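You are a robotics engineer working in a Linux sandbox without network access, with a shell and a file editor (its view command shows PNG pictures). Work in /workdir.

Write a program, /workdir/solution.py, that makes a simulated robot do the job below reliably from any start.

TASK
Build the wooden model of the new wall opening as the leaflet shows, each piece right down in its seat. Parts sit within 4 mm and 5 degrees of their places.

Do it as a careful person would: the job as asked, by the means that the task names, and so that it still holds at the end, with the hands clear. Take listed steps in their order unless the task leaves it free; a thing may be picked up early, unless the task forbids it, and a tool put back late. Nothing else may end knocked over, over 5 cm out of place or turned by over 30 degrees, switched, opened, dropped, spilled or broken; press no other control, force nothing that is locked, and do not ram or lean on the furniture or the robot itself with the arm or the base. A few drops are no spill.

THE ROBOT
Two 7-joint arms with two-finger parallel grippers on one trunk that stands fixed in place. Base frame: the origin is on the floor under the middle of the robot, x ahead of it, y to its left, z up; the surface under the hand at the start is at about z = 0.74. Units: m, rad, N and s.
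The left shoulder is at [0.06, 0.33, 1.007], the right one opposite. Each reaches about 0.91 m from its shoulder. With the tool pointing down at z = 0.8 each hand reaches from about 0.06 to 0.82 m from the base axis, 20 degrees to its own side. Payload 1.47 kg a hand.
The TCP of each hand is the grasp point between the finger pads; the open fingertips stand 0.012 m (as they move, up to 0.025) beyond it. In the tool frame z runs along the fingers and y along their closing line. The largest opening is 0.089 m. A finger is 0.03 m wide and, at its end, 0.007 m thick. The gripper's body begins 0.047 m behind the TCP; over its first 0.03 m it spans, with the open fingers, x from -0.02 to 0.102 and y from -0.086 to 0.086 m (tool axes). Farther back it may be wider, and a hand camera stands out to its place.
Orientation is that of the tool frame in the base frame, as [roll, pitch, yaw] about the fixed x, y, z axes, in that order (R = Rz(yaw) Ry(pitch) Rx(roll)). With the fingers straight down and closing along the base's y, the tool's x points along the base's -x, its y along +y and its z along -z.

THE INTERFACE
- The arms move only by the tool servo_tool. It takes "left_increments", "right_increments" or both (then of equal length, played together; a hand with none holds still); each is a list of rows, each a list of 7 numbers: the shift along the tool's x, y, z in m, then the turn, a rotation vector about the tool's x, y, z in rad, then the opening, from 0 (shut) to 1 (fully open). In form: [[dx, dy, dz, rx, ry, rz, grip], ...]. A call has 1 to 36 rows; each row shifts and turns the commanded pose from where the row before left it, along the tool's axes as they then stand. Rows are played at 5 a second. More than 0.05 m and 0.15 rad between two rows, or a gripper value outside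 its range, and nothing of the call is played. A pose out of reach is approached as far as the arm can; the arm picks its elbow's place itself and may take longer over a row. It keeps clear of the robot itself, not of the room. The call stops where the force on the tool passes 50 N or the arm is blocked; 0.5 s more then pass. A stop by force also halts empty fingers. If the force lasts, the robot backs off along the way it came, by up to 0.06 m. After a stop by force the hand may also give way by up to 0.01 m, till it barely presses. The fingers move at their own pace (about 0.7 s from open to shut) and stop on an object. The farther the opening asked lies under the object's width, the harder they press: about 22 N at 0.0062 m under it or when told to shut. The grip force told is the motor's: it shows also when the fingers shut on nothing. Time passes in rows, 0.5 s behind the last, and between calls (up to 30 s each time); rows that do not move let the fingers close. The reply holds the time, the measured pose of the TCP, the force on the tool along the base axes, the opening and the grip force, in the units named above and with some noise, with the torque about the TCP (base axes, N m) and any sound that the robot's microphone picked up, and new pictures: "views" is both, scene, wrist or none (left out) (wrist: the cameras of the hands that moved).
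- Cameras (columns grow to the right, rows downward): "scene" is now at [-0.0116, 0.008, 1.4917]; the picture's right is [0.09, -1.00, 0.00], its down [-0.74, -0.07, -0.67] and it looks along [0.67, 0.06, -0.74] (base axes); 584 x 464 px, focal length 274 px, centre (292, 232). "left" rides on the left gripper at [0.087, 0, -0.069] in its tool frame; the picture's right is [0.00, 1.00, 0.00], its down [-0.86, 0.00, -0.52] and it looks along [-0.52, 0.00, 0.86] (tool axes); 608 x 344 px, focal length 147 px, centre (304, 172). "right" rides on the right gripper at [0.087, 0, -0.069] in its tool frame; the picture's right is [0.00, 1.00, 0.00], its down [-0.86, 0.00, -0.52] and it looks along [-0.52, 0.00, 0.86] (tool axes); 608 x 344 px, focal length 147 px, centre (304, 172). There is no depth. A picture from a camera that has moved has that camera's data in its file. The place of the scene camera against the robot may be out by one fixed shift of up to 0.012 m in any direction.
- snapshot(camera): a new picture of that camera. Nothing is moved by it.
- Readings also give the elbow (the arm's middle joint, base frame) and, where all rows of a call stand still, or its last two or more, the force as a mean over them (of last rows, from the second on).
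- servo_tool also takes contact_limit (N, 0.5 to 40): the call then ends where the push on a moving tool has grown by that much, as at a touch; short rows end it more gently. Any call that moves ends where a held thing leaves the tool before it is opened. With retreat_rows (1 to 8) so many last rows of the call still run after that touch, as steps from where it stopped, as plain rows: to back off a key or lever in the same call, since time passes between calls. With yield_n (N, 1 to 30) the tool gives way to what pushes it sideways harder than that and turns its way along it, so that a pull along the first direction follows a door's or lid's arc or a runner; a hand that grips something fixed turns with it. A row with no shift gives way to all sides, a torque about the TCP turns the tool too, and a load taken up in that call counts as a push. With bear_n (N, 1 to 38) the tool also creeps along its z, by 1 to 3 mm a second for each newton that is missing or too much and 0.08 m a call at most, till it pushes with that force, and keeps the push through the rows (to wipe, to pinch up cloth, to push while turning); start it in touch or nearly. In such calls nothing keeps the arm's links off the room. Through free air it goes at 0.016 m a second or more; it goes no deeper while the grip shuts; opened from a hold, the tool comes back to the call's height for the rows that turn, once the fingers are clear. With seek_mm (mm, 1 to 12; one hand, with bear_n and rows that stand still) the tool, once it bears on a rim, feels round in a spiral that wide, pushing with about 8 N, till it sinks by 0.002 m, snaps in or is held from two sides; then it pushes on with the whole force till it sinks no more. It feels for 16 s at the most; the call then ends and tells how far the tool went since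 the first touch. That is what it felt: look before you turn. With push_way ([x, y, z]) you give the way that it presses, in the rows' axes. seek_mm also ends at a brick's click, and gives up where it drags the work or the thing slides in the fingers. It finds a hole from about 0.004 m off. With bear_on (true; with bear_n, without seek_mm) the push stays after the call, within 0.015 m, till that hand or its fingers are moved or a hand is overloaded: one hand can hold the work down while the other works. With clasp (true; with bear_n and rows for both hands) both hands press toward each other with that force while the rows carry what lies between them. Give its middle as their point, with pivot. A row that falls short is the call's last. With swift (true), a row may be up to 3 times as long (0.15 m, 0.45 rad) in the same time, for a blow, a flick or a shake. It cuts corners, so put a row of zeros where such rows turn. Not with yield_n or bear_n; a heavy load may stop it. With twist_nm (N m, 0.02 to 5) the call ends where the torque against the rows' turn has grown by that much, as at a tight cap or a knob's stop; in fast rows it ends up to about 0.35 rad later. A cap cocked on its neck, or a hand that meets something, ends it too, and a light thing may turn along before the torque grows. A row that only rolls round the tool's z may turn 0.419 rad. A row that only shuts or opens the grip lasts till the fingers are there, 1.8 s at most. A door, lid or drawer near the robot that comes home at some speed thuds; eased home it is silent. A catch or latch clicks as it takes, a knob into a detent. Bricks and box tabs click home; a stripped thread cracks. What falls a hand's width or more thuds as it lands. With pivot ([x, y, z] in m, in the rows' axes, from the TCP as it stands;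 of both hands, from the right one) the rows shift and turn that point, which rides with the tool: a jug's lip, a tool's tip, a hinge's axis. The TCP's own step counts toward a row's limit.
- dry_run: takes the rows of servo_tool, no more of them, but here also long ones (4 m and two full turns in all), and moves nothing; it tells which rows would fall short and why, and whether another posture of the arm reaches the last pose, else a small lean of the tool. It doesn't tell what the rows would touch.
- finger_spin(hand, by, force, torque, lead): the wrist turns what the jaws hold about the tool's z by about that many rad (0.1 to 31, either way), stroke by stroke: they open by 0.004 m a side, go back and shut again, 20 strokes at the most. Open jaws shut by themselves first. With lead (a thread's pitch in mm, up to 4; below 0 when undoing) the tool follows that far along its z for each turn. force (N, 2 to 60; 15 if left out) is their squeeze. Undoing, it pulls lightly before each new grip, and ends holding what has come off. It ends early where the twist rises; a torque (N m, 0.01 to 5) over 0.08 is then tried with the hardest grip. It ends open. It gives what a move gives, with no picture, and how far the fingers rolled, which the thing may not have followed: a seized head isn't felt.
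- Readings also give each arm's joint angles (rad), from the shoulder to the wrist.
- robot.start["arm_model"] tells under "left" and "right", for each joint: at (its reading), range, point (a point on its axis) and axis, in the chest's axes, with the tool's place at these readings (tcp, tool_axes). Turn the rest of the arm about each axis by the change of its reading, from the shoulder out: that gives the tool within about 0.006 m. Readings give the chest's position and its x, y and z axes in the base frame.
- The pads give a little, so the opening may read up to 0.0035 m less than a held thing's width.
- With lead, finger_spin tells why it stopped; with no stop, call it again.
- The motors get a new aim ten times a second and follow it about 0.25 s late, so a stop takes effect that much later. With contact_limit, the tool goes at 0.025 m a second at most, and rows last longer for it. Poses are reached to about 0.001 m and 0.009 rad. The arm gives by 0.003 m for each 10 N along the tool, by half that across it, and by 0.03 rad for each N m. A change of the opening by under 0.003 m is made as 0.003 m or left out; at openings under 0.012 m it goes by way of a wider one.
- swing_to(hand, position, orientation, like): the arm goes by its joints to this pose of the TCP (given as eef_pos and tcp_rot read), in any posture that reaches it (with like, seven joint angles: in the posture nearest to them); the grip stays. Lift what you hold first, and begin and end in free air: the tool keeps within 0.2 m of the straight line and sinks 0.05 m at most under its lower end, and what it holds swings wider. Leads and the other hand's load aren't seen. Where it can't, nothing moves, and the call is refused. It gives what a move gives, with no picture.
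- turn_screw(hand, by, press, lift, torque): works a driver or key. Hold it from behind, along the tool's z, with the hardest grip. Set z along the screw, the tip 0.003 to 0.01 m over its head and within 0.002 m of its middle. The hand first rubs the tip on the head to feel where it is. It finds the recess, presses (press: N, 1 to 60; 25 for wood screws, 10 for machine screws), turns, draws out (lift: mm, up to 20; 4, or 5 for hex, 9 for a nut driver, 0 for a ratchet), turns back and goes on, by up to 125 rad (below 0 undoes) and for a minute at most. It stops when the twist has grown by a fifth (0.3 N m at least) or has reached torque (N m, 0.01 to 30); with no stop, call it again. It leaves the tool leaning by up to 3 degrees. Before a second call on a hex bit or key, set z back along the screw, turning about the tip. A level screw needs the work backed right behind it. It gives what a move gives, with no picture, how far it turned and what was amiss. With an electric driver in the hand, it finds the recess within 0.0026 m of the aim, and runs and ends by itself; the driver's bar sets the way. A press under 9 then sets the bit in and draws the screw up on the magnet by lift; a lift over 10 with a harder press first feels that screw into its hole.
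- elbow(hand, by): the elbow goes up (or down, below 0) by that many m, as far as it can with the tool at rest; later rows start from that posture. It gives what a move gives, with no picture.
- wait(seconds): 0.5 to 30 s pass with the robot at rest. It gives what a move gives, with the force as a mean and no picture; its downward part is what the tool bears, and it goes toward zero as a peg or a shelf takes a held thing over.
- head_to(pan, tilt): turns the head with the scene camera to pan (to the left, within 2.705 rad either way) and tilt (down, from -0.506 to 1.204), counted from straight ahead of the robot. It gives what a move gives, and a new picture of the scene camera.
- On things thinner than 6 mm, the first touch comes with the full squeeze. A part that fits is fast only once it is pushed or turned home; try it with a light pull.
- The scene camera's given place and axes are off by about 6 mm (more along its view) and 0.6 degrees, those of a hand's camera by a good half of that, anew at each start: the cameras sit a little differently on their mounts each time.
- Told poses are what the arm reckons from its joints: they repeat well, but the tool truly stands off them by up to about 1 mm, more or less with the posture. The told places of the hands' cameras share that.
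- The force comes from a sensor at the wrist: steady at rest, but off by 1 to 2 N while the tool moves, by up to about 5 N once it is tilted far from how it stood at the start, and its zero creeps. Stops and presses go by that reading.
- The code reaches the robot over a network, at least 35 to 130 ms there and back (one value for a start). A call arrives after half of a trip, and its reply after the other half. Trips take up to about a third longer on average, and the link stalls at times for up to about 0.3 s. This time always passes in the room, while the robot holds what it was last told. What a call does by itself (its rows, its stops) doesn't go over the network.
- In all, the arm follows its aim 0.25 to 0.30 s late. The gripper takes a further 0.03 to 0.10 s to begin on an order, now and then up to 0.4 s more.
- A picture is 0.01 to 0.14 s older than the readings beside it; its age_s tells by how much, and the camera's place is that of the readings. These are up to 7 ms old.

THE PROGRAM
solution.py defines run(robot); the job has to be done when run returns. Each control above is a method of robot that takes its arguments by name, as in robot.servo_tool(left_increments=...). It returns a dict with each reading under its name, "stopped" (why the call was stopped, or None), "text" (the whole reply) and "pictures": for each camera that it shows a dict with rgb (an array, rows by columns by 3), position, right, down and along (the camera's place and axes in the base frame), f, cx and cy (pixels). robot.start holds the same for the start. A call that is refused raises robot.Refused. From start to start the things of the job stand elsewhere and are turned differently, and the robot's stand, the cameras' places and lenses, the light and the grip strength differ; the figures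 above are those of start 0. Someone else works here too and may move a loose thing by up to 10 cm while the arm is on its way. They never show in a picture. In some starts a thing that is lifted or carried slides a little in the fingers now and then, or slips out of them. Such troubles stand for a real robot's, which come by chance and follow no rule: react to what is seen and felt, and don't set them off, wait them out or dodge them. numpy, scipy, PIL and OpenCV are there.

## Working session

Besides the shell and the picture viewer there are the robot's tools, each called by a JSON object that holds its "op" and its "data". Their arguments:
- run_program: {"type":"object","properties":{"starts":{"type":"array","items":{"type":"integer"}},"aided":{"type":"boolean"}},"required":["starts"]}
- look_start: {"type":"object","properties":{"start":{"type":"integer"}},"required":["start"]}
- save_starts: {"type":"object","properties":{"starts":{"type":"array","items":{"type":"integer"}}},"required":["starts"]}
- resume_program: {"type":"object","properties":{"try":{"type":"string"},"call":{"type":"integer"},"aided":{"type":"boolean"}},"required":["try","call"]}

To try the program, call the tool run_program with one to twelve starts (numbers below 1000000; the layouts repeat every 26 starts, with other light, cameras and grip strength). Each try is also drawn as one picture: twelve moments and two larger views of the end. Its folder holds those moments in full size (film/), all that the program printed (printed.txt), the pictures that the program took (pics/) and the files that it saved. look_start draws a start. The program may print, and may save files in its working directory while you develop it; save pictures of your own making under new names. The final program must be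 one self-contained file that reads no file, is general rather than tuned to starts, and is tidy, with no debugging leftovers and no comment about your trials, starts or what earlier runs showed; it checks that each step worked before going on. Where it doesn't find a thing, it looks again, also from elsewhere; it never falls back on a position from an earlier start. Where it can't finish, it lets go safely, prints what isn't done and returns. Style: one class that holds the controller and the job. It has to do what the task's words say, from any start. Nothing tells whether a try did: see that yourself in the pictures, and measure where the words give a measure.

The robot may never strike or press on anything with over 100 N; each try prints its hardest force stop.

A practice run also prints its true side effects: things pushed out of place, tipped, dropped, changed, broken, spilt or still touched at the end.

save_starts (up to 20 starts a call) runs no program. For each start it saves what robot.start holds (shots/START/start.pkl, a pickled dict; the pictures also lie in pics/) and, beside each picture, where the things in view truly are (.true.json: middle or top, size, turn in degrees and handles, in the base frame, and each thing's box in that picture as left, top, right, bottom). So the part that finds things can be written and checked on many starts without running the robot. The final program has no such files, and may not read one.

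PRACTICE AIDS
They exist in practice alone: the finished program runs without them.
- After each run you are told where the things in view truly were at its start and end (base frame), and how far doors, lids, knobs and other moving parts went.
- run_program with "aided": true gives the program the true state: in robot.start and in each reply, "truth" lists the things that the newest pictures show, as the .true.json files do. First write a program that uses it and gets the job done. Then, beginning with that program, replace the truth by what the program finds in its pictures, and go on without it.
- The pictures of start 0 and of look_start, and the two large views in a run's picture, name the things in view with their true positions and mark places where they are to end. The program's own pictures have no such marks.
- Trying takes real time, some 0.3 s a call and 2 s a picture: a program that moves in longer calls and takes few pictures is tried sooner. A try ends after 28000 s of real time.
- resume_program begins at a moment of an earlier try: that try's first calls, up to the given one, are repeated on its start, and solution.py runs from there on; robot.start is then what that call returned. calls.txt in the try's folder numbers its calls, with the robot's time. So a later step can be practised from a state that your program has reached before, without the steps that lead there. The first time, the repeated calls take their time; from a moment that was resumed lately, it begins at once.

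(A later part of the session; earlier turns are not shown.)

View /workdir/v/a.png

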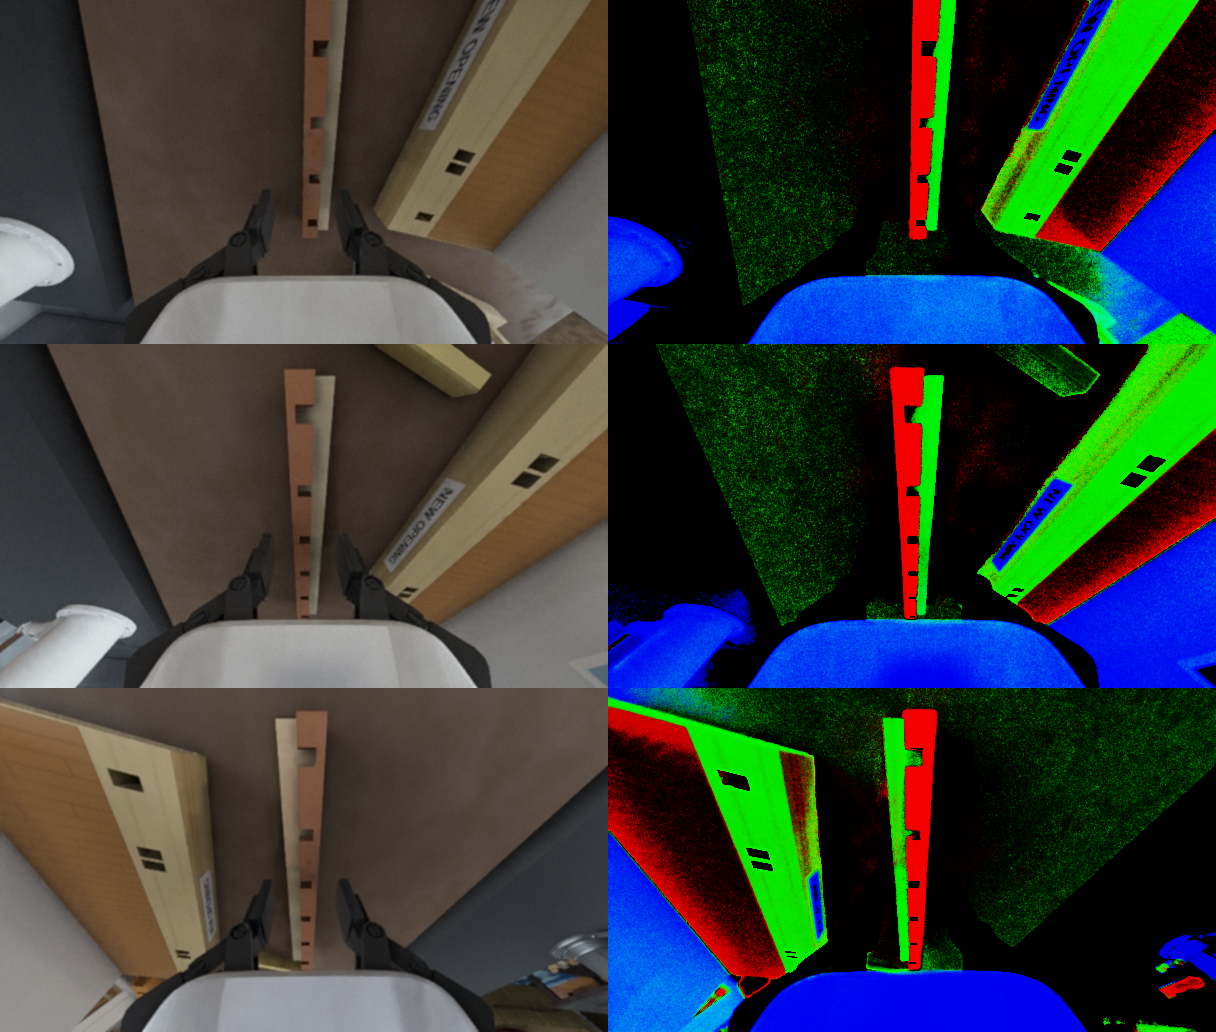

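```bash
cd /workdir && F='route | stand \[|steer| rod | sits |drag'; echo == 44; grep -n -E "TROUBLE|take plate" runs/021_start44/log.txt | head -8 | cut -c1-120; n=$(grep "missed the plate" runs/021_start44/log.txt | awk '{print $1}'); awk -v n=$n '$1>=n-8 && $1<=n+40' runs/021_start44/log.txt | grep -vE "$F" | cut -c1-140 | head -30
```

```text
== 44
79:  54  141.2 take plate right 3.21 0.50 -0.70 [0.    0.    0.032]
85:  58  167.0 TROUBLE the fingers missed the plate
313: 250  573.5 take plate right 0.53 0.34 0.00 [0.    0.    0.031]
319: 254  580.2 take plate right 1.29 0.50 0.00 [-0.039  0.     0.032]
492: 385  824.8 TROUBLE the joist is not down in its seat
517: 399  848.5 TROUBLE the left hand was stopped on its way: the arm fell short
531: 405  858.1 TROUBLE the left hand was stopped on its way: the arm fell short
546: 412  874.5 TROUBLE the left hand was stopped on its way: the arm fell short
  54  141.2 confirm base 0.86 0.96 [ 0.023 -3.195] 4
  54  141.2 stand here 20.86 2
  54  141.2 take plate right 3.21 0.50 -0.70 [0.    0.    0.032]
  56  162.1 confirm plate 0.93 0.94 [-0.938 -0.236] 1
  58  167.0 SHORT [[0.775, -0.104, 0.776]] [ 0.78  -0.102  0.789] time_s: 167.0 left_eef_pos: [0.2991, 0.5398, 1.14] left_tcp_rot: [3.14, -0
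  58  167.0 shut 26.50 [ 0.2  0.4 11.8]
  58  167.0 TROUBLE the fingers missed the plate
  60  171.1 SHORT [[0.768, -0.123, 0.832]] [ 0.765 -0.124  0.819] time_s: 171.1 left_eef_pos: [0.2995, 0.5396, 1.1399] left_tcp_rot: [3.14, 
  68  183.9 locate plate 102.18 0.56 [ 0.767 -0.104  0.758] [ 0.023 -0.122  0.992] [ 43.636  45.419  63.791 102.18 ]
  68  183.9 stand here 15.93 1
  68  183.9 take joist left 7.04 0.80 0.25 [0.    0.051 0.032]
  73  217.2    truth plate 22  [ 3.7 -0.3 -1.6] tilt 0 dyaw -1.0
  73  217.2 confirm joist 0.89 0.91 [0.23  0.962] 0
  75  221.9 shut 10.10 [0.4 0.4 0.9]
  76  223.9 put down [0.47 0.48 0.74]
  79  233.8 STOP stopped in row 5 (left hand): touch
  79  233.8 down 0.10 [ 0.  -0.1  0.5] True
  82  236.8    truth joist 19  [ 1.  -3.   0.8] tilt 0 dyaw 0.0
  82  236.8 confirm joist 0.40 0.96 [ 2.31  -2.052] 4
  82  236.8 take jack right 1.13 0.40 0.00 [0.    0.    0.128]
  87  248.8 confirm rack 0.91 0.90 [-0.149 -0.057] 2
  87  248.8 refine jack 0.70 57.00 [0.1 0.  0. ] [ 1. -0. -7.]
  89  252.5 shut 10.10 [ 0.   0.1 -0.1]
  92  261.5    truth jack 5 held [0.6 0.2 0.1] tilt 0 dyaw -0.6
  92  261.5 confirm base 0.96 0.97 [0.045 0.241] 1
  95  266.2 down 27.00 [-0.1 -0.3 -0.1] False
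  96  271.8 down -0.10 [-0.4 -0.9  4. ] False
```

```bash
cd /workdir && wc -l src/* && cat build.sh
```

```text
  105 src/a_math.py
  329 src/b_shapes.py
  311 src/c_see.py
  220 src/d_move.py
  304 src/e_plan.py
  479 src/f_job.py
 1748 total
#!/bin/sh
cd /workdir
if [ "$1" = final ]; then cat src/*.py | python strip.py > solution.py; else cat src/*.py dev.py $1 > solution.py; fi
python -c "import ast;ast.parse(open('/workdir/solution.py').read())"
```

```bash
cd /workdir && cat src/a_math.py src/b_shapes.py
```

```text
"""Builds the wooden framing model of the new wall opening, as its leaflet shows."""
import functools
import itertools
import math
from types import SimpleNamespace as Record

import cv2
import numpy as np
from scipy.ndimage import map_coordinates, uniform_filter1d
from scipy.spatial.transform import Rotation

MM = 0.001
HANDS = ("left", "right")
SIDE = {"left": 1.0, "right": -1.0}
OTHER = {"left": "right", "right": "left"}
FULL_OPENING = 0.089
FINGERS_DOWN = np.diag([1.0, -1.0, -1.0])
inverse = np.linalg.inv


# Frames are 4 x 4 matrices.

def rotation(vector):
    return cv2.Rodrigues(np.asarray(vector, float))[0]


def rotvec(matrix):
    return Rotation.from_matrix(matrix).as_rotvec()


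def pose(position=(0.0, 0.0, 0.0), matrix=None):
    result = np.eye(4)
    result[:3, 3] = position
    if matrix is not None:
        result[:3, :3] = matrix
    return result


def twisted(twist):
    return pose(twist[:3], rotation(twist[3:]))


def flat_pose(x, y, z, yaw=0.0):
    return pose((x, y, z), rotation((0.0, 0.0, yaw)))


def apply(frame, points):
    return np.asarray(points) @ frame[:3, :3].T + frame[:3, 3]


def turned(point, vector):
    """A turn about a point."""
    return pose(point, rotation(vector)) @ pose(-np.asarray(point))


def carried(frame, balls):
    """Balls (x, y, z, radius) that ride with a frame."""
    return np.c_[apply(frame, balls[:, :3]), balls[:, 3]]


def shifted(frame, offset):
    return pose(offset) @ frame


def raised(frame, height):
    return shifted(frame, (0.0, 0.0, height))


def wrap(angle):
    return (angle + math.pi) % (2 * math.pi) - math.pi


def yaw_of(frame):
    return math.atan2(frame[1, 0], frame[0, 0])


def distance(first, second):
    return float(np.linalg.norm(first[:3, 3] - second[:3, 3]))


def angle_between(first, second):
    return float(np.linalg.norm(rotvec(first[:3, :3].T @ second[:3, :3])))


def alignment(start, end):
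    """The smallest turn, as a rotation vector, that lays one unit vector along the line of another."""
    axis = np.cross(start, end) * math.copysign(1.0, start @ end)
    size = max(np.linalg.norm(axis), 1e-9)
    return axis / size * math.asin(min(1.0, size))


def tool_pose(position, heading, tilt, roll=0.0):
    """Tool with its camera towards the heading and its fingers leaning that way by tilt, to the left by roll."""
    turn = rotation((0, 0, heading)) @ rotation((roll, 0, 0)) @ rotation((0, -tilt, 0))
    return pose(position, turn @ FINGERS_DOWN)


def lean_and_spin(frame):
    """Splits a tool's orientation into a lean from straight down and a spin about the fingers."""
    x, y, z = frame[:3, 2]
    size = math.hypot(x, y)
    lean = np.array([y, -x, 0.0]) * math.atan2(size, -z) / max(size, 1e-9)
    upright = rotation(-lean) @ frame[:3, 0]
    return lean, math.atan2(upright[1], upright[0])


# Shapes are given in mm, from the middle of a thing's underside. A box is (x0, x1, y0, y1, z0, z1).

def outline(x0, x1, y0, y1, z):
    corners = [(x0, y0, z), (x1, y0, z), (x1, y1, z), (x0, y1, z)]
    return list(zip(corners, corners[1:] + corners[:1]))


def uprights(x0, x1, y0, y1, z0, z1):
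    return [((x, y, z0), (x, y, z1)) for x in (x0, x1) for y in (y0, y1)]


def box_edges(x0, x1, y0, y1, z0, z1):
    return outline(x0, x1, y0, y1, z0) + outline(x0, x1, y0, y1, z1) + uprights(x0, x1, y0, y1, z0, z1)


def hole(x, y, z):
    return outline(x - 5.3, x + 5.3, y - 9.3, y + 9.3, z)


def notched_top(half_length, plain, notched, notch_back, z):
    """Outline of a top face with the six joist notches in one of its long sides."""
    corners = [(half_length, notched, z), (half_length, plain, z), (-half_length, plain, z), (-half_length, notched, z)]
    for x in NOTCHES:
        corners += [(x - 5.3, notched, z), (x - 5.3, notch_back, z), (x + 5.3, notch_back, z), (x + 5.3, notched, z)]
    return list(zip(corners, corners[1:] + corners[:1]))


def spread(low, high, pitch, margin=0.5):
    count = max(1, round((high - low) / pitch))
    return low + (high - low) * (np.arange(count) + margin) / (count - 1 + 2 * margin)


def shape(painted, edges):
    """Solid boxes, points on their faces with the paint there, and points along the visible edges."""
    boxes = np.array([box for box, _ in painted], float).reshape(-1, 3, 2).transpose(0, 2, 1)
    spots, paints, points, ways = [], [], [], []
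    for (low, high), (_, paint) in zip(boxes, painted):
        for axis, level in itertools.product(range(3), range(2)):
            grid = [spread(low[i], high[i], max(9, (high[i] - low[i]) / 12)) for i in range(3)]
            grid[axis] = [(low, high)[level][axis]]
            face = list(itertools.product(*grid))
            if min(np.delete(high - low, axis)) > 4:
                spots += face
                paints += [paint] * len(face)
    for start, end in np.array(edges, float):
        length = np.linalg.norm(end - start)
        for share in spread(0, length, min(max(3.5, length / 24), length / 2), 0.8) / length:
            points.append(start + share * (end - start))
            ways.append(end - start)
    balls = [(*middle, 0.6 * min(high - low)) for low, high in boxes if min(high - low) < 40 and max(high - low) > 40
             for middle in itertools.product(*(spread(low[i], high[i], max(9, 0.7 * min(high - low))) for i in range(3)))]
    low, high = boxes[:, 0].min(0) * MM, boxes[:, 1].max(0) * MM
    return Record(boxes=boxes * MM, coats=[paint for _, paint in painted], balls=np.array(balls) * MM,
                  corners=np.array([corner for box in boxes for corner in itertools.product(*box.T)]) * MM,
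                  high=high, size=high - low, middle=(low + high) / 2, along=int(np.argmax(high - low)),
                  spots=np.array(spots) * MM, paints=np.array(paints), points=np.array(points) * MM, ways=np.array(ways) * MM)


def stud_shape(length, paint):
    edges = uprights(-5, 5, -9, 9, 6, length - 6) + outline(-3.5, 3.5, -7.5, 7.5, 0) + outline(-3.5, 3.5, -7.5, 7.5, length)
    return shape([((-5, 5, -9, 9, 4, length - 4), paint), ((-3.5, 3.5, -7.5, 7.5, 0, length), paint)],
                 edges + outline(-5, 5, -9, 9, 5)[::2])


LW, LD, LY, LZ = 213, 187, 150, 268
NOTCHES = (-135, -81, -27, 27, 81, 135)
SHAPES = {
    "base": shape(
        [((-170, 170, -82, 82, 0, 37), "wood"), ((-170, 170, -82, -34, 37, 38), "wood"),
         ((-170, 170, -34, 56, 37, 38), "floor"), ((-170, 170, 56, 82, 38, 238), "white")],
        box_edges(-170, 170, -82, 82, 0, 38) + uprights(-170, 170, 56, 82, 38, 238)
        + notched_top(170, 82, 56, 68.3, 238) + [((-170, y, 38), (170, y, 38)) for y in (-34, 56)]
        + [edge for x in (-145, -88, -75, 75, 88, 145) for edge in hole(x, -50, 38)]),
    "rack": shape(
        [((-56, 56, -135, 135, 0, 24), "wood")],
        box_edges(-56, 56, -135, 135, 0, 24) + [edge for x in (-32, 32) for y in range(-112, 113, 56) for edge in hole(x, y, 24)]),
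    "leaflet": shape(
        [((-LW, LW, 1, LD, 0, 3), "white")],
        outline(-LW, LW, 0, LD, 3) + [((-LW, LY, LZ), (LW, LY, LZ))] + [((x, 0, 3), (x, LY, LZ)) for x in (-LW, LW)]),
    "board": shape([((-LW, LW, 1, 6, 0, math.hypot(LY, LZ - 3)), "print")], outline(-LW, LW, 0, 0, 0)[:1]),
    "plate": shape(
        [((-156.5, 156.5, -16, 16, 0, 19), "wood"), ((-156.5, 156.5, -16, 2, 19, 33), "red")],
        box_edges(-156.5, 156.5, -16, 16, 0, 19) + notched_top(156.5, -16, 2, -10.3, 33)),
    "header": shape(
        [((-82.7, 82.7, -14, 14, 0, 28), "orange")]
        + [((x, x + 6.8, y, y + 4.7, 0, 28), "orange") for x in (-89.5, 82.7) for y in (-14, 9.3)],
        [((-89.5, y, z), (89.5, y, z)) for y in (-14, 14) for z in (0, 28)] + uprights(-89.5, 89.5, -14, 14, 0, 28)
        + [((x, -9.3, 28), (x, 9.3, 28)) for x in (-82.7, 82.7)]
        + [((x, y, 28), (x, y + 4.7, 28)) for x in (-89.5, 89.5) for y in (-14, 9.3)]
        + [edge for x in (-48, 0, 48) for edge in hole(x, 0, 28)]),
    "joist": shape([((-4.8, 4.8, -63.8, 63.8, 0.8, 21.2), "yellow")], box_edges(-4.8, 4.8, -63.8, 63.8, 0.8, 21.2)),
    "jack": stud_shape(140, "red"),
    "long": stud_shape(210, "wood"),
    "short": stud_shape(53, "wood"),
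}
RACK_SLOTS = [("short", -32, -112)] + [(kind, x, y) for x in (-32, 32) for kind, y in
                                       (("short", -56), ("jack", 0), ("long", 56), ("long", 112))]
RACK_DEPTH = 4 * MM
BOARD = pose((0, 0, 3 * MM), rotation((-math.atan2(LY, LZ - 3), 0, 0)))

# Paints against the table's colour, as logarithms: red / green and blue / green, how these two change with
# the brightness, their spreads, and the least brightness.
PAINTS = {
    "table": ((0.0, 0.0), (0.0, 0.0), (0.07, 0.09), -2.0),
    "white": ((-0.38, 0.34), (0.0, 0.0), (0.11, 0.12), 0.5),
    "wood": ((-0.10, -0.25), (-0.07, 0.11), (0.08, 0.14), 0.0),
    "yellow": ((-0.10, -0.56), (-0.06, 0.12), (0.08, 0.16), -0.4),
    "floor": ((0.29, -0.75), (0.0, 0.0), (0.11, 0.19), -0.8),
    "orange": ((0.41, -0.9), (-0.1, 0.0), (0.14, 0.28), -1.0),
    "red": ((0.38, -0.28), (0.0, 0.0), (0.15, 0.15), -0.7),
}


# The paints that a piece of each paint can't be told from.
LOOKALIKES = {"wood": ("wood", "yellow"), "yellow": ("wood", "yellow"), "orange": ("orange", "floor", "red"), "red": ("red", "orange")}


def bar(paint, height, half_x, half_y, gap):
    """Pattern of a painted rectangle with bare table around it."""
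    x, y = half_x + gap, half_y + gap
    share = half_y / (half_x + half_y)
    return [(paint, height, [((-half_x, half_x, -half_y, half_y), 1.0),
                             ((x, x + 9, -half_y, half_y), -0.15 - 0.2 * share), ((-x - 9, -x, -half_y, half_y), -0.15 - 0.2 * share),
                             ((-half_x, half_x, y, y + 9), -0.35 + 0.2 * share), ((-half_x, half_x, -y - 9, -y), -0.35 + 0.2 * share)])]


# What a thing looks like from above: layers of (paint, height, rectangles with their weights).
PATTERNS = {
    "base": [("white", 238, [((-170, 170, 56, 82), 0.5), ((-170, 170, 26, 46), -0.15), ((-170, 170, 92, 112), -0.15),
                             ((176, 200, 56, 82), -0.1), ((-200, -176, 56, 82), -0.1)]),
             ("floor", 38, [((-170, 170, -34, 30), 0.5)]), ("wood", 38, [((-170, 170, -82, -34), 0.4)])],
    "rack": bar("wood", 18, 56, 135, 8),
    "leaflet": [("white", 3, [((-LW, LW, 2, 14), 0.5), ((-LW, LW, -14, -2), -0.5)]),
                ("white", LZ, [((-LW, LW, LY - 14, LY - 2), 0.3), ((-LW, LW, LY + 4, LY + 16), -0.3)]),
                ("white", LZ / 2, [((s * (LW - 7) - 6, s * (LW - 7) + 6, LY / 2 - 20, LY / 2 + 20), 0.2) for s in (-1, 1)]
                 + [((s * (LW + 9) - 6, s * (LW + 9) + 6, LY / 2 - 20, LY / 2 + 20), -0.2) for s in (-1, 1)])],
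    "plate": [(paint, height, [((x0, x1, y0 - 7, y1 - 7), weight) for (x0, x1, y0, y1), weight in parts])
              for paint, height, parts in bar("red", 28, 156, 9, 8)] + [("wood", 15, [((-156, 156, 4, 16), 0.3)])],
    "header": bar("orange", 18, 88, 14, 9),
    "joist": bar("yellow", 13, 5, 64, 9),
}

# How far a pose may be off before a fit: shifts (m) and turns (rad) along the thing's own axes.
ON_TABLE = np.array([0.01, 0.01, 1e-4, 1e-4, 1e-4, 0.1])
ANYHOW = np.array([0.005, 0.005, 0.005, 0.1, 0.1, 0.1])
BETWEEN_PADS = np.array([0.008, 1e-4, 0.008, 0.002, 0.1, 0.002])
MOUNT_ERROR = np.array([0.003, 0.003, 0.004, 0.007, 0.007, 0.007])
POSTURE_ERROR = np.array([0.0005, 0.0005, 0.0005, 0.001, 0.001, 0.001])
BENCH = (0.16, 0.99, -0.66, 0.64)
PADS = np.array([0.0, 0.0, 0.012])


def fingertip(opening):
    """How far the fingertips stand beyond the grasp point."""
    return math.sqrt(0.0547 ** 2 - (opening / 2 - 0.0095) ** 2) - 0.03


def hand_boxes(opening):
    inner, tip = opening / 2, fingertip(opening)
    right = np.array([[(-0.017, inner - 0.001, tip - 0.06), (0.017, inner + 0.009, tip + 0.001)],
                      [(-0.017, inner - 0.001, tip - 0.06), (0.017, inner + 0.016, tip - 0.03)],
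                      [(-0.013, inner - 0.001, -0.08), (0.013, 0.056 + 0.37 * opening, tip - 0.045)]])
    left = np.sort(right * (1, -1, 1), axis=1)
    return np.concatenate([right, left, [[(-0.03, -0.055, -0.15), (0.023, 0.055, -0.046)], [(-0.045, -0.045, -0.3), (0.045, 0.045, -0.12)]]])


def meetings(starts, ways, frame, boxes):
    """For each ray and box, after how much of its way the ray is in the box; infinite if never."""
    back = inverse(frame)
    starts, ways = apply(back, starts)[..., None, :], (ways @ back[:3, :3].T)[:, None]
    ways = np.where(np.abs(ways) < 1e-9, 1e-9, ways)
    first, second = (boxes[:, 0] + 2e-4 - starts) / ways, (boxes[:, 1] - 2e-4 - starts) / ways
    enter, leave = np.minimum(first, second).max(2), np.maximum(first, second).min(2)
    return np.where((enter < leave) & (leave > 0), enter, np.inf)


def paint_chance(tone, paint):
    """For each pixel, how likely it shows that paint rather than the table or something else."""
    def likeness(name):
        hue, drift, spreads, dimmest = PAINTS[name]
        brightness = tone[..., 1:2]
        miss = (((tone[..., ::2] - brightness - hue - brightness * drift) / spreads) ** 2).sum(-1)
        return np.exp(-miss / 2) * np.clip((tone[..., 1] - dimmest) / 0.5 + 0.5, 0, 1)

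    own = likeness(paint)
    rival = 0.0 if paint == "table" else likeness("table") * np.clip((1.2 - tone[..., 1]) / 0.6, 0, 1)
    return (own / (own + rival + 0.04)).astype(np.float32)


def stencil(parts, yaw, pitch):
    """A pattern's rectangles, turned by yaw, on a grid with that pitch."""
    size = math.ceil(max(math.hypot(max(-x0, x1), max(-y0, y1)) for (x0, x1, y0, y1), _ in parts) * MM / pitch) + 1
    down, across = np.mgrid[-size:size + 1, -size:size + 1] * pitch / MM
    x, y = across * math.cos(yaw) + down * math.sin(yaw), down * math.cos(yaw) - across * math.sin(yaw)
    result = np.zeros(x.shape, np.float32)
    for (x0, x1, y0, y1), weight in parts:
        inside = np.minimum(np.minimum(x - x0, x1 - x), np.minimum(y - y0, y1 - y))
        cover = np.clip(inside * MM / pitch + 0.5, 0, 1)
        result += weight * cover / cover.sum()
    return result


def sample(image, pixels):
    pixels = np.asarray(pixels, np.float32)
    return cv2.remap(image, pixels[..., 0], pixels[..., 1], cv2.INTER_CUBIC, borderMode=cv2.BORDER_REPLICATE)


def best_rods(volume, length):
    """The straight rods of that length (in cells) that gather most from a volume, as (share, middle, direction)."""
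    chance = np.random.default_rng(0)
    cells = np.argwhere(volume > max(0.1, 0.5 * volume.max())).astype(float)
    if len(cells) < 2:
        return []
    first = cells[chance.integers(len(cells), size=40000)]
    ways = cells[chance.integers(len(cells), size=40000)] - first
    sizes = np.linalg.norm(ways, axis=1)
    keep = np.flatnonzero((sizes > 0.25 * length) & (sizes < length))[:4000]
    first, ways, steps = first[keep], ways[keep] / sizes[keep, None], np.arange(-round(length), round(length) + 1)
    values = map_coordinates(volume, np.moveaxis(first[:, None] + steps[:, None] * ways[:, None], 2, 0), order=1, cval=-1.0)
    shares = uniform_filter1d(values, round(length), axis=1, mode="constant", cval=-1.0)
    middles, shares = first + steps[shares.argmax(1), None] * ways, shares.max(1)
    rods = []
    while len(rods) < 3 and shares.max(initial=0.0) > 0.05:
        best = shares.argmax()
        rods.append((shares[best], middles[best], ways[best]))
        shares[(np.linalg.norm(middles - middles[best], axis=1) < 0.4 * length) & (np.abs(ways @ ways[best]) > 0.9)] = 0.0
    return rods


def nearest_edges(image, pixels, normals, reach):
    """Offset along each normal to the nearest strong change of colour, and a weight for its strength."""
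    steps = np.arange(-reach - 0.75, reach + 0.76, 0.25)
    profile = sample(image, pixels[:, None] + steps[:, None] * normals[:, None])
    slope = np.linalg.norm(profile[:, 4:] - profile[:, :-4], axis=2)
    contrast = slope / (np.linalg.norm(profile[:, 4:] + profile[:, :-4], axis=2) / 2 + 0.03)
    peak = (slope[:, 1:-1] >= slope[:, :-2]) & (slope[:, 1:-1] > slope[:, 2:])
    merit = peak * np.minimum(contrast[:, 1:-1], 0.5) * np.exp(-1.5 * (steps[3:-3] / reach) ** 2)
    rows, best = np.arange(len(pixels)), merit.argmax(1) + 1
    before, top, after = slope[rows, best - 1], slope[rows, best], slope[rows, best + 1]
    offset = steps[best + 2] + 0.125 * (before - after) / np.minimum(before - 2 * top + after, -1e-9)
    found = merit.max(1) > 0
    return np.where(found, offset, 0.0), found * np.clip((contrast[rows, best] - 0.05) / 0.12, 0, 1)


# The hand as balls (x, y, z, radius) in the tool frame, and the ways to hold the pieces.

HAND_BODY = np.array([(3, y, -66, 24) for y in (-30, -10, 10, 30)] + [(0, y, -100, 32) for y in (-20, 20)]
                     + [(0, 0, z, 44) for z in (-140, -180, -220, -255)]
                     + [(88, 0, -78, 22), (60, 0, -110, 14), (-48, 0, -95, 22)]) * MM

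# The forearm as balls: ahead of the wrist, to its left, radius.
FOREARM = np.array([(back, 0, 60) for back in (0, -70, -140, -210, -280)] + [(back, 50, 45) for back in (0, -70)]) * MM
CRUISE = 1.12


@functools.lru_cache(None)
def hand_balls(opening):
    inner, tip = opening / 2, fingertip(opening)
    balls = [(x, inner + 0.0035, tip - back, 0.004) for x in (-0.012, -0.004, 0.004, 0.012) for back in (0.003, 0.012, 0.021)]
    balls += [(x, inner + 0.008, tip - back, 0.009) for x in (-0.007, 0.007) for back in (0.036, 0.05)]
    balls += list(np.linspace((0, inner + 0.014, tip - 0.052, 0.01), (0, 0.043 + 0.37 * opening, -0.045 - 0.25 * opening, 0.01), 4))
    return np.concatenate([balls, np.array(balls) * (1, -1, 1, 1), HAND_BODY])


STUDS = ("jack", "long", "short")
# Width between the fingers, the piece's axis across them, how deep it sinks into its seat, the pieces that it meets there.
SPECS = {
    "jack": Record(width=0.010, across=0, depth=0.034, meets=None),
    "long": Record(width=0.010, across=0, depth=0.034, meets=None),
    "short": Record(width=0.010, across=0, depth=0.011, meets="header"),
    "joist": Record(width=0.010, across=0, depth=0.014, meets="plate"),
    "header": Record(width=0.028, across=1, depth=0.070, meets="long"),
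    "plate": Record(width=0.032, across=1, depth=0.009, meets="long"),
}
STEPS = ([("jack", x, -50, 4) for x in (75, -75)] + [("long", x, -50, 4) for x in (88, -88)] + [("header", 0, -50, 144)]
         + [("short", x, -50, 161) for x in (48, 0, -48)] + [("long", x, -50, 4) for x in (145, -145)]
         + [("plate", 0, -50, 205)] + [("joist", x, 4, 224) for x in NOTCHES])
HALF_TURN = flat_pose(0, 0, 0, math.pi)
PROBES = np.array([(0, 0, 0), (0, -2.2, 0), (0, 2.2, 0), (-2, 0, 0), (2, 0, 0), (0, -4.2, 0), (0, 4.2, 0)]) * MM
MOST_SLIDE = 0.012
PICK_GAP, PLACE_GAP = 0.022, 0.014
DETOUR, HOPELESS = 3.0, 40.0
PATIENCE, STEPS_PER_SEAT = 16, 24
FELL_SHORT = "the arm fell short"
MEETING_PLACES = [flat_pose(x, 0.0, z, yaw) for z in (1.02, 1.12, 1.22) for x in (0.45, 0.35) for yaw in (0.0, 0.5, -0.5)]


@functools.lru_cache(None)
def symmetries(kind):
    """The turns after which a piece looks and fits the same."""
    axes = [] if kind == "plate" else np.eye(3)[2:] if kind == "header" else np.eye(3)
    return [np.eye(4)] + [turned(SHAPES[kind].middle, math.pi * axis) for axis in axes]


def rolls(kind, step):
    """The turns about a piece's length, and end for end, after which it fills the same room but looks different."""
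    outer = SHAPES[kind]
    along, cross = np.eye(3)[outer.along], np.eye(3)[outer.along - 1]
    ends = [np.eye(4), turned(outer.middle, math.pi * cross)][:1 + (kind == "plate")]
    return [end @ turned(outer.middle, angle * along) for angle in np.arange(0, 2 * math.pi / max(1, len(symmetries(kind)) // 2), step) for end in ends]


@functools.lru_cache(None)
def grips_for(kind, far):
    """Ways to hold a piece, the best first. With a swing, the fingers turn it on the table as they shut."""
    size, spec = SHAPES[kind].high, SPECS[kind]
    length = 1 - spec.across
    shares = (0.0,) if kind in STUDS else (0.0, 0.3, -0.3, 0.55, -0.55, 0.8, -0.8, 1.08, -1.08) if far else (0.0, 0.25, -0.25, 0.5, -0.5)
    swings = (0.0, 0.11, -0.11, 0.25, -0.25, 0.5, -0.5, 0.7, -0.7) if far and kind not in STUDS else (0.0,)
    result = []
    for flip, share, tilt, swing in itertools.product((0, 1), shares, np.arange(0.0, 0.95 if far else 0.75, 0.1), swings):
        if swing and tilt < 0.35:
            continue
        position = np.zeros(3)
        position[length] = share * size[length]
        position[2] = size[2] - 0.012 * (kind != "short") if kind in STUDS else 0.003 + 0.0245 * math.cos(tilt) + 0.016 * math.sin(tilt)
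        tool = tool_pose(position, (length / 2 + flip) * math.pi, tilt)
        pads = apply(tool, (0.0, 0.0, 0.02)) * (1, 1, 0)
        if kind in STUDS or abs(pads[length]) < min(0.115, size[length] - 0.008):
            opening = (spec.width + 0.045 * abs(math.sin(swing))) / math.cos(swing) + (PLACE_GAP if 0 < abs(swing) < 0.3 else PICK_GAP)
            result.append(Record(cost=4 * (tilt - 0.25) ** 2 + 12 * abs(position[length]) + 3 * abs(swing), tool=tool, proper=True,
                                 width=spec.width, swing=turned(pads, (0.0, 0.0, swing)), opening=min(FULL_OPENING, opening)))
    return sorted(result, key=lambda grip: grip.cost)


class Trouble(Exception):
    """A step did not work out."""
```

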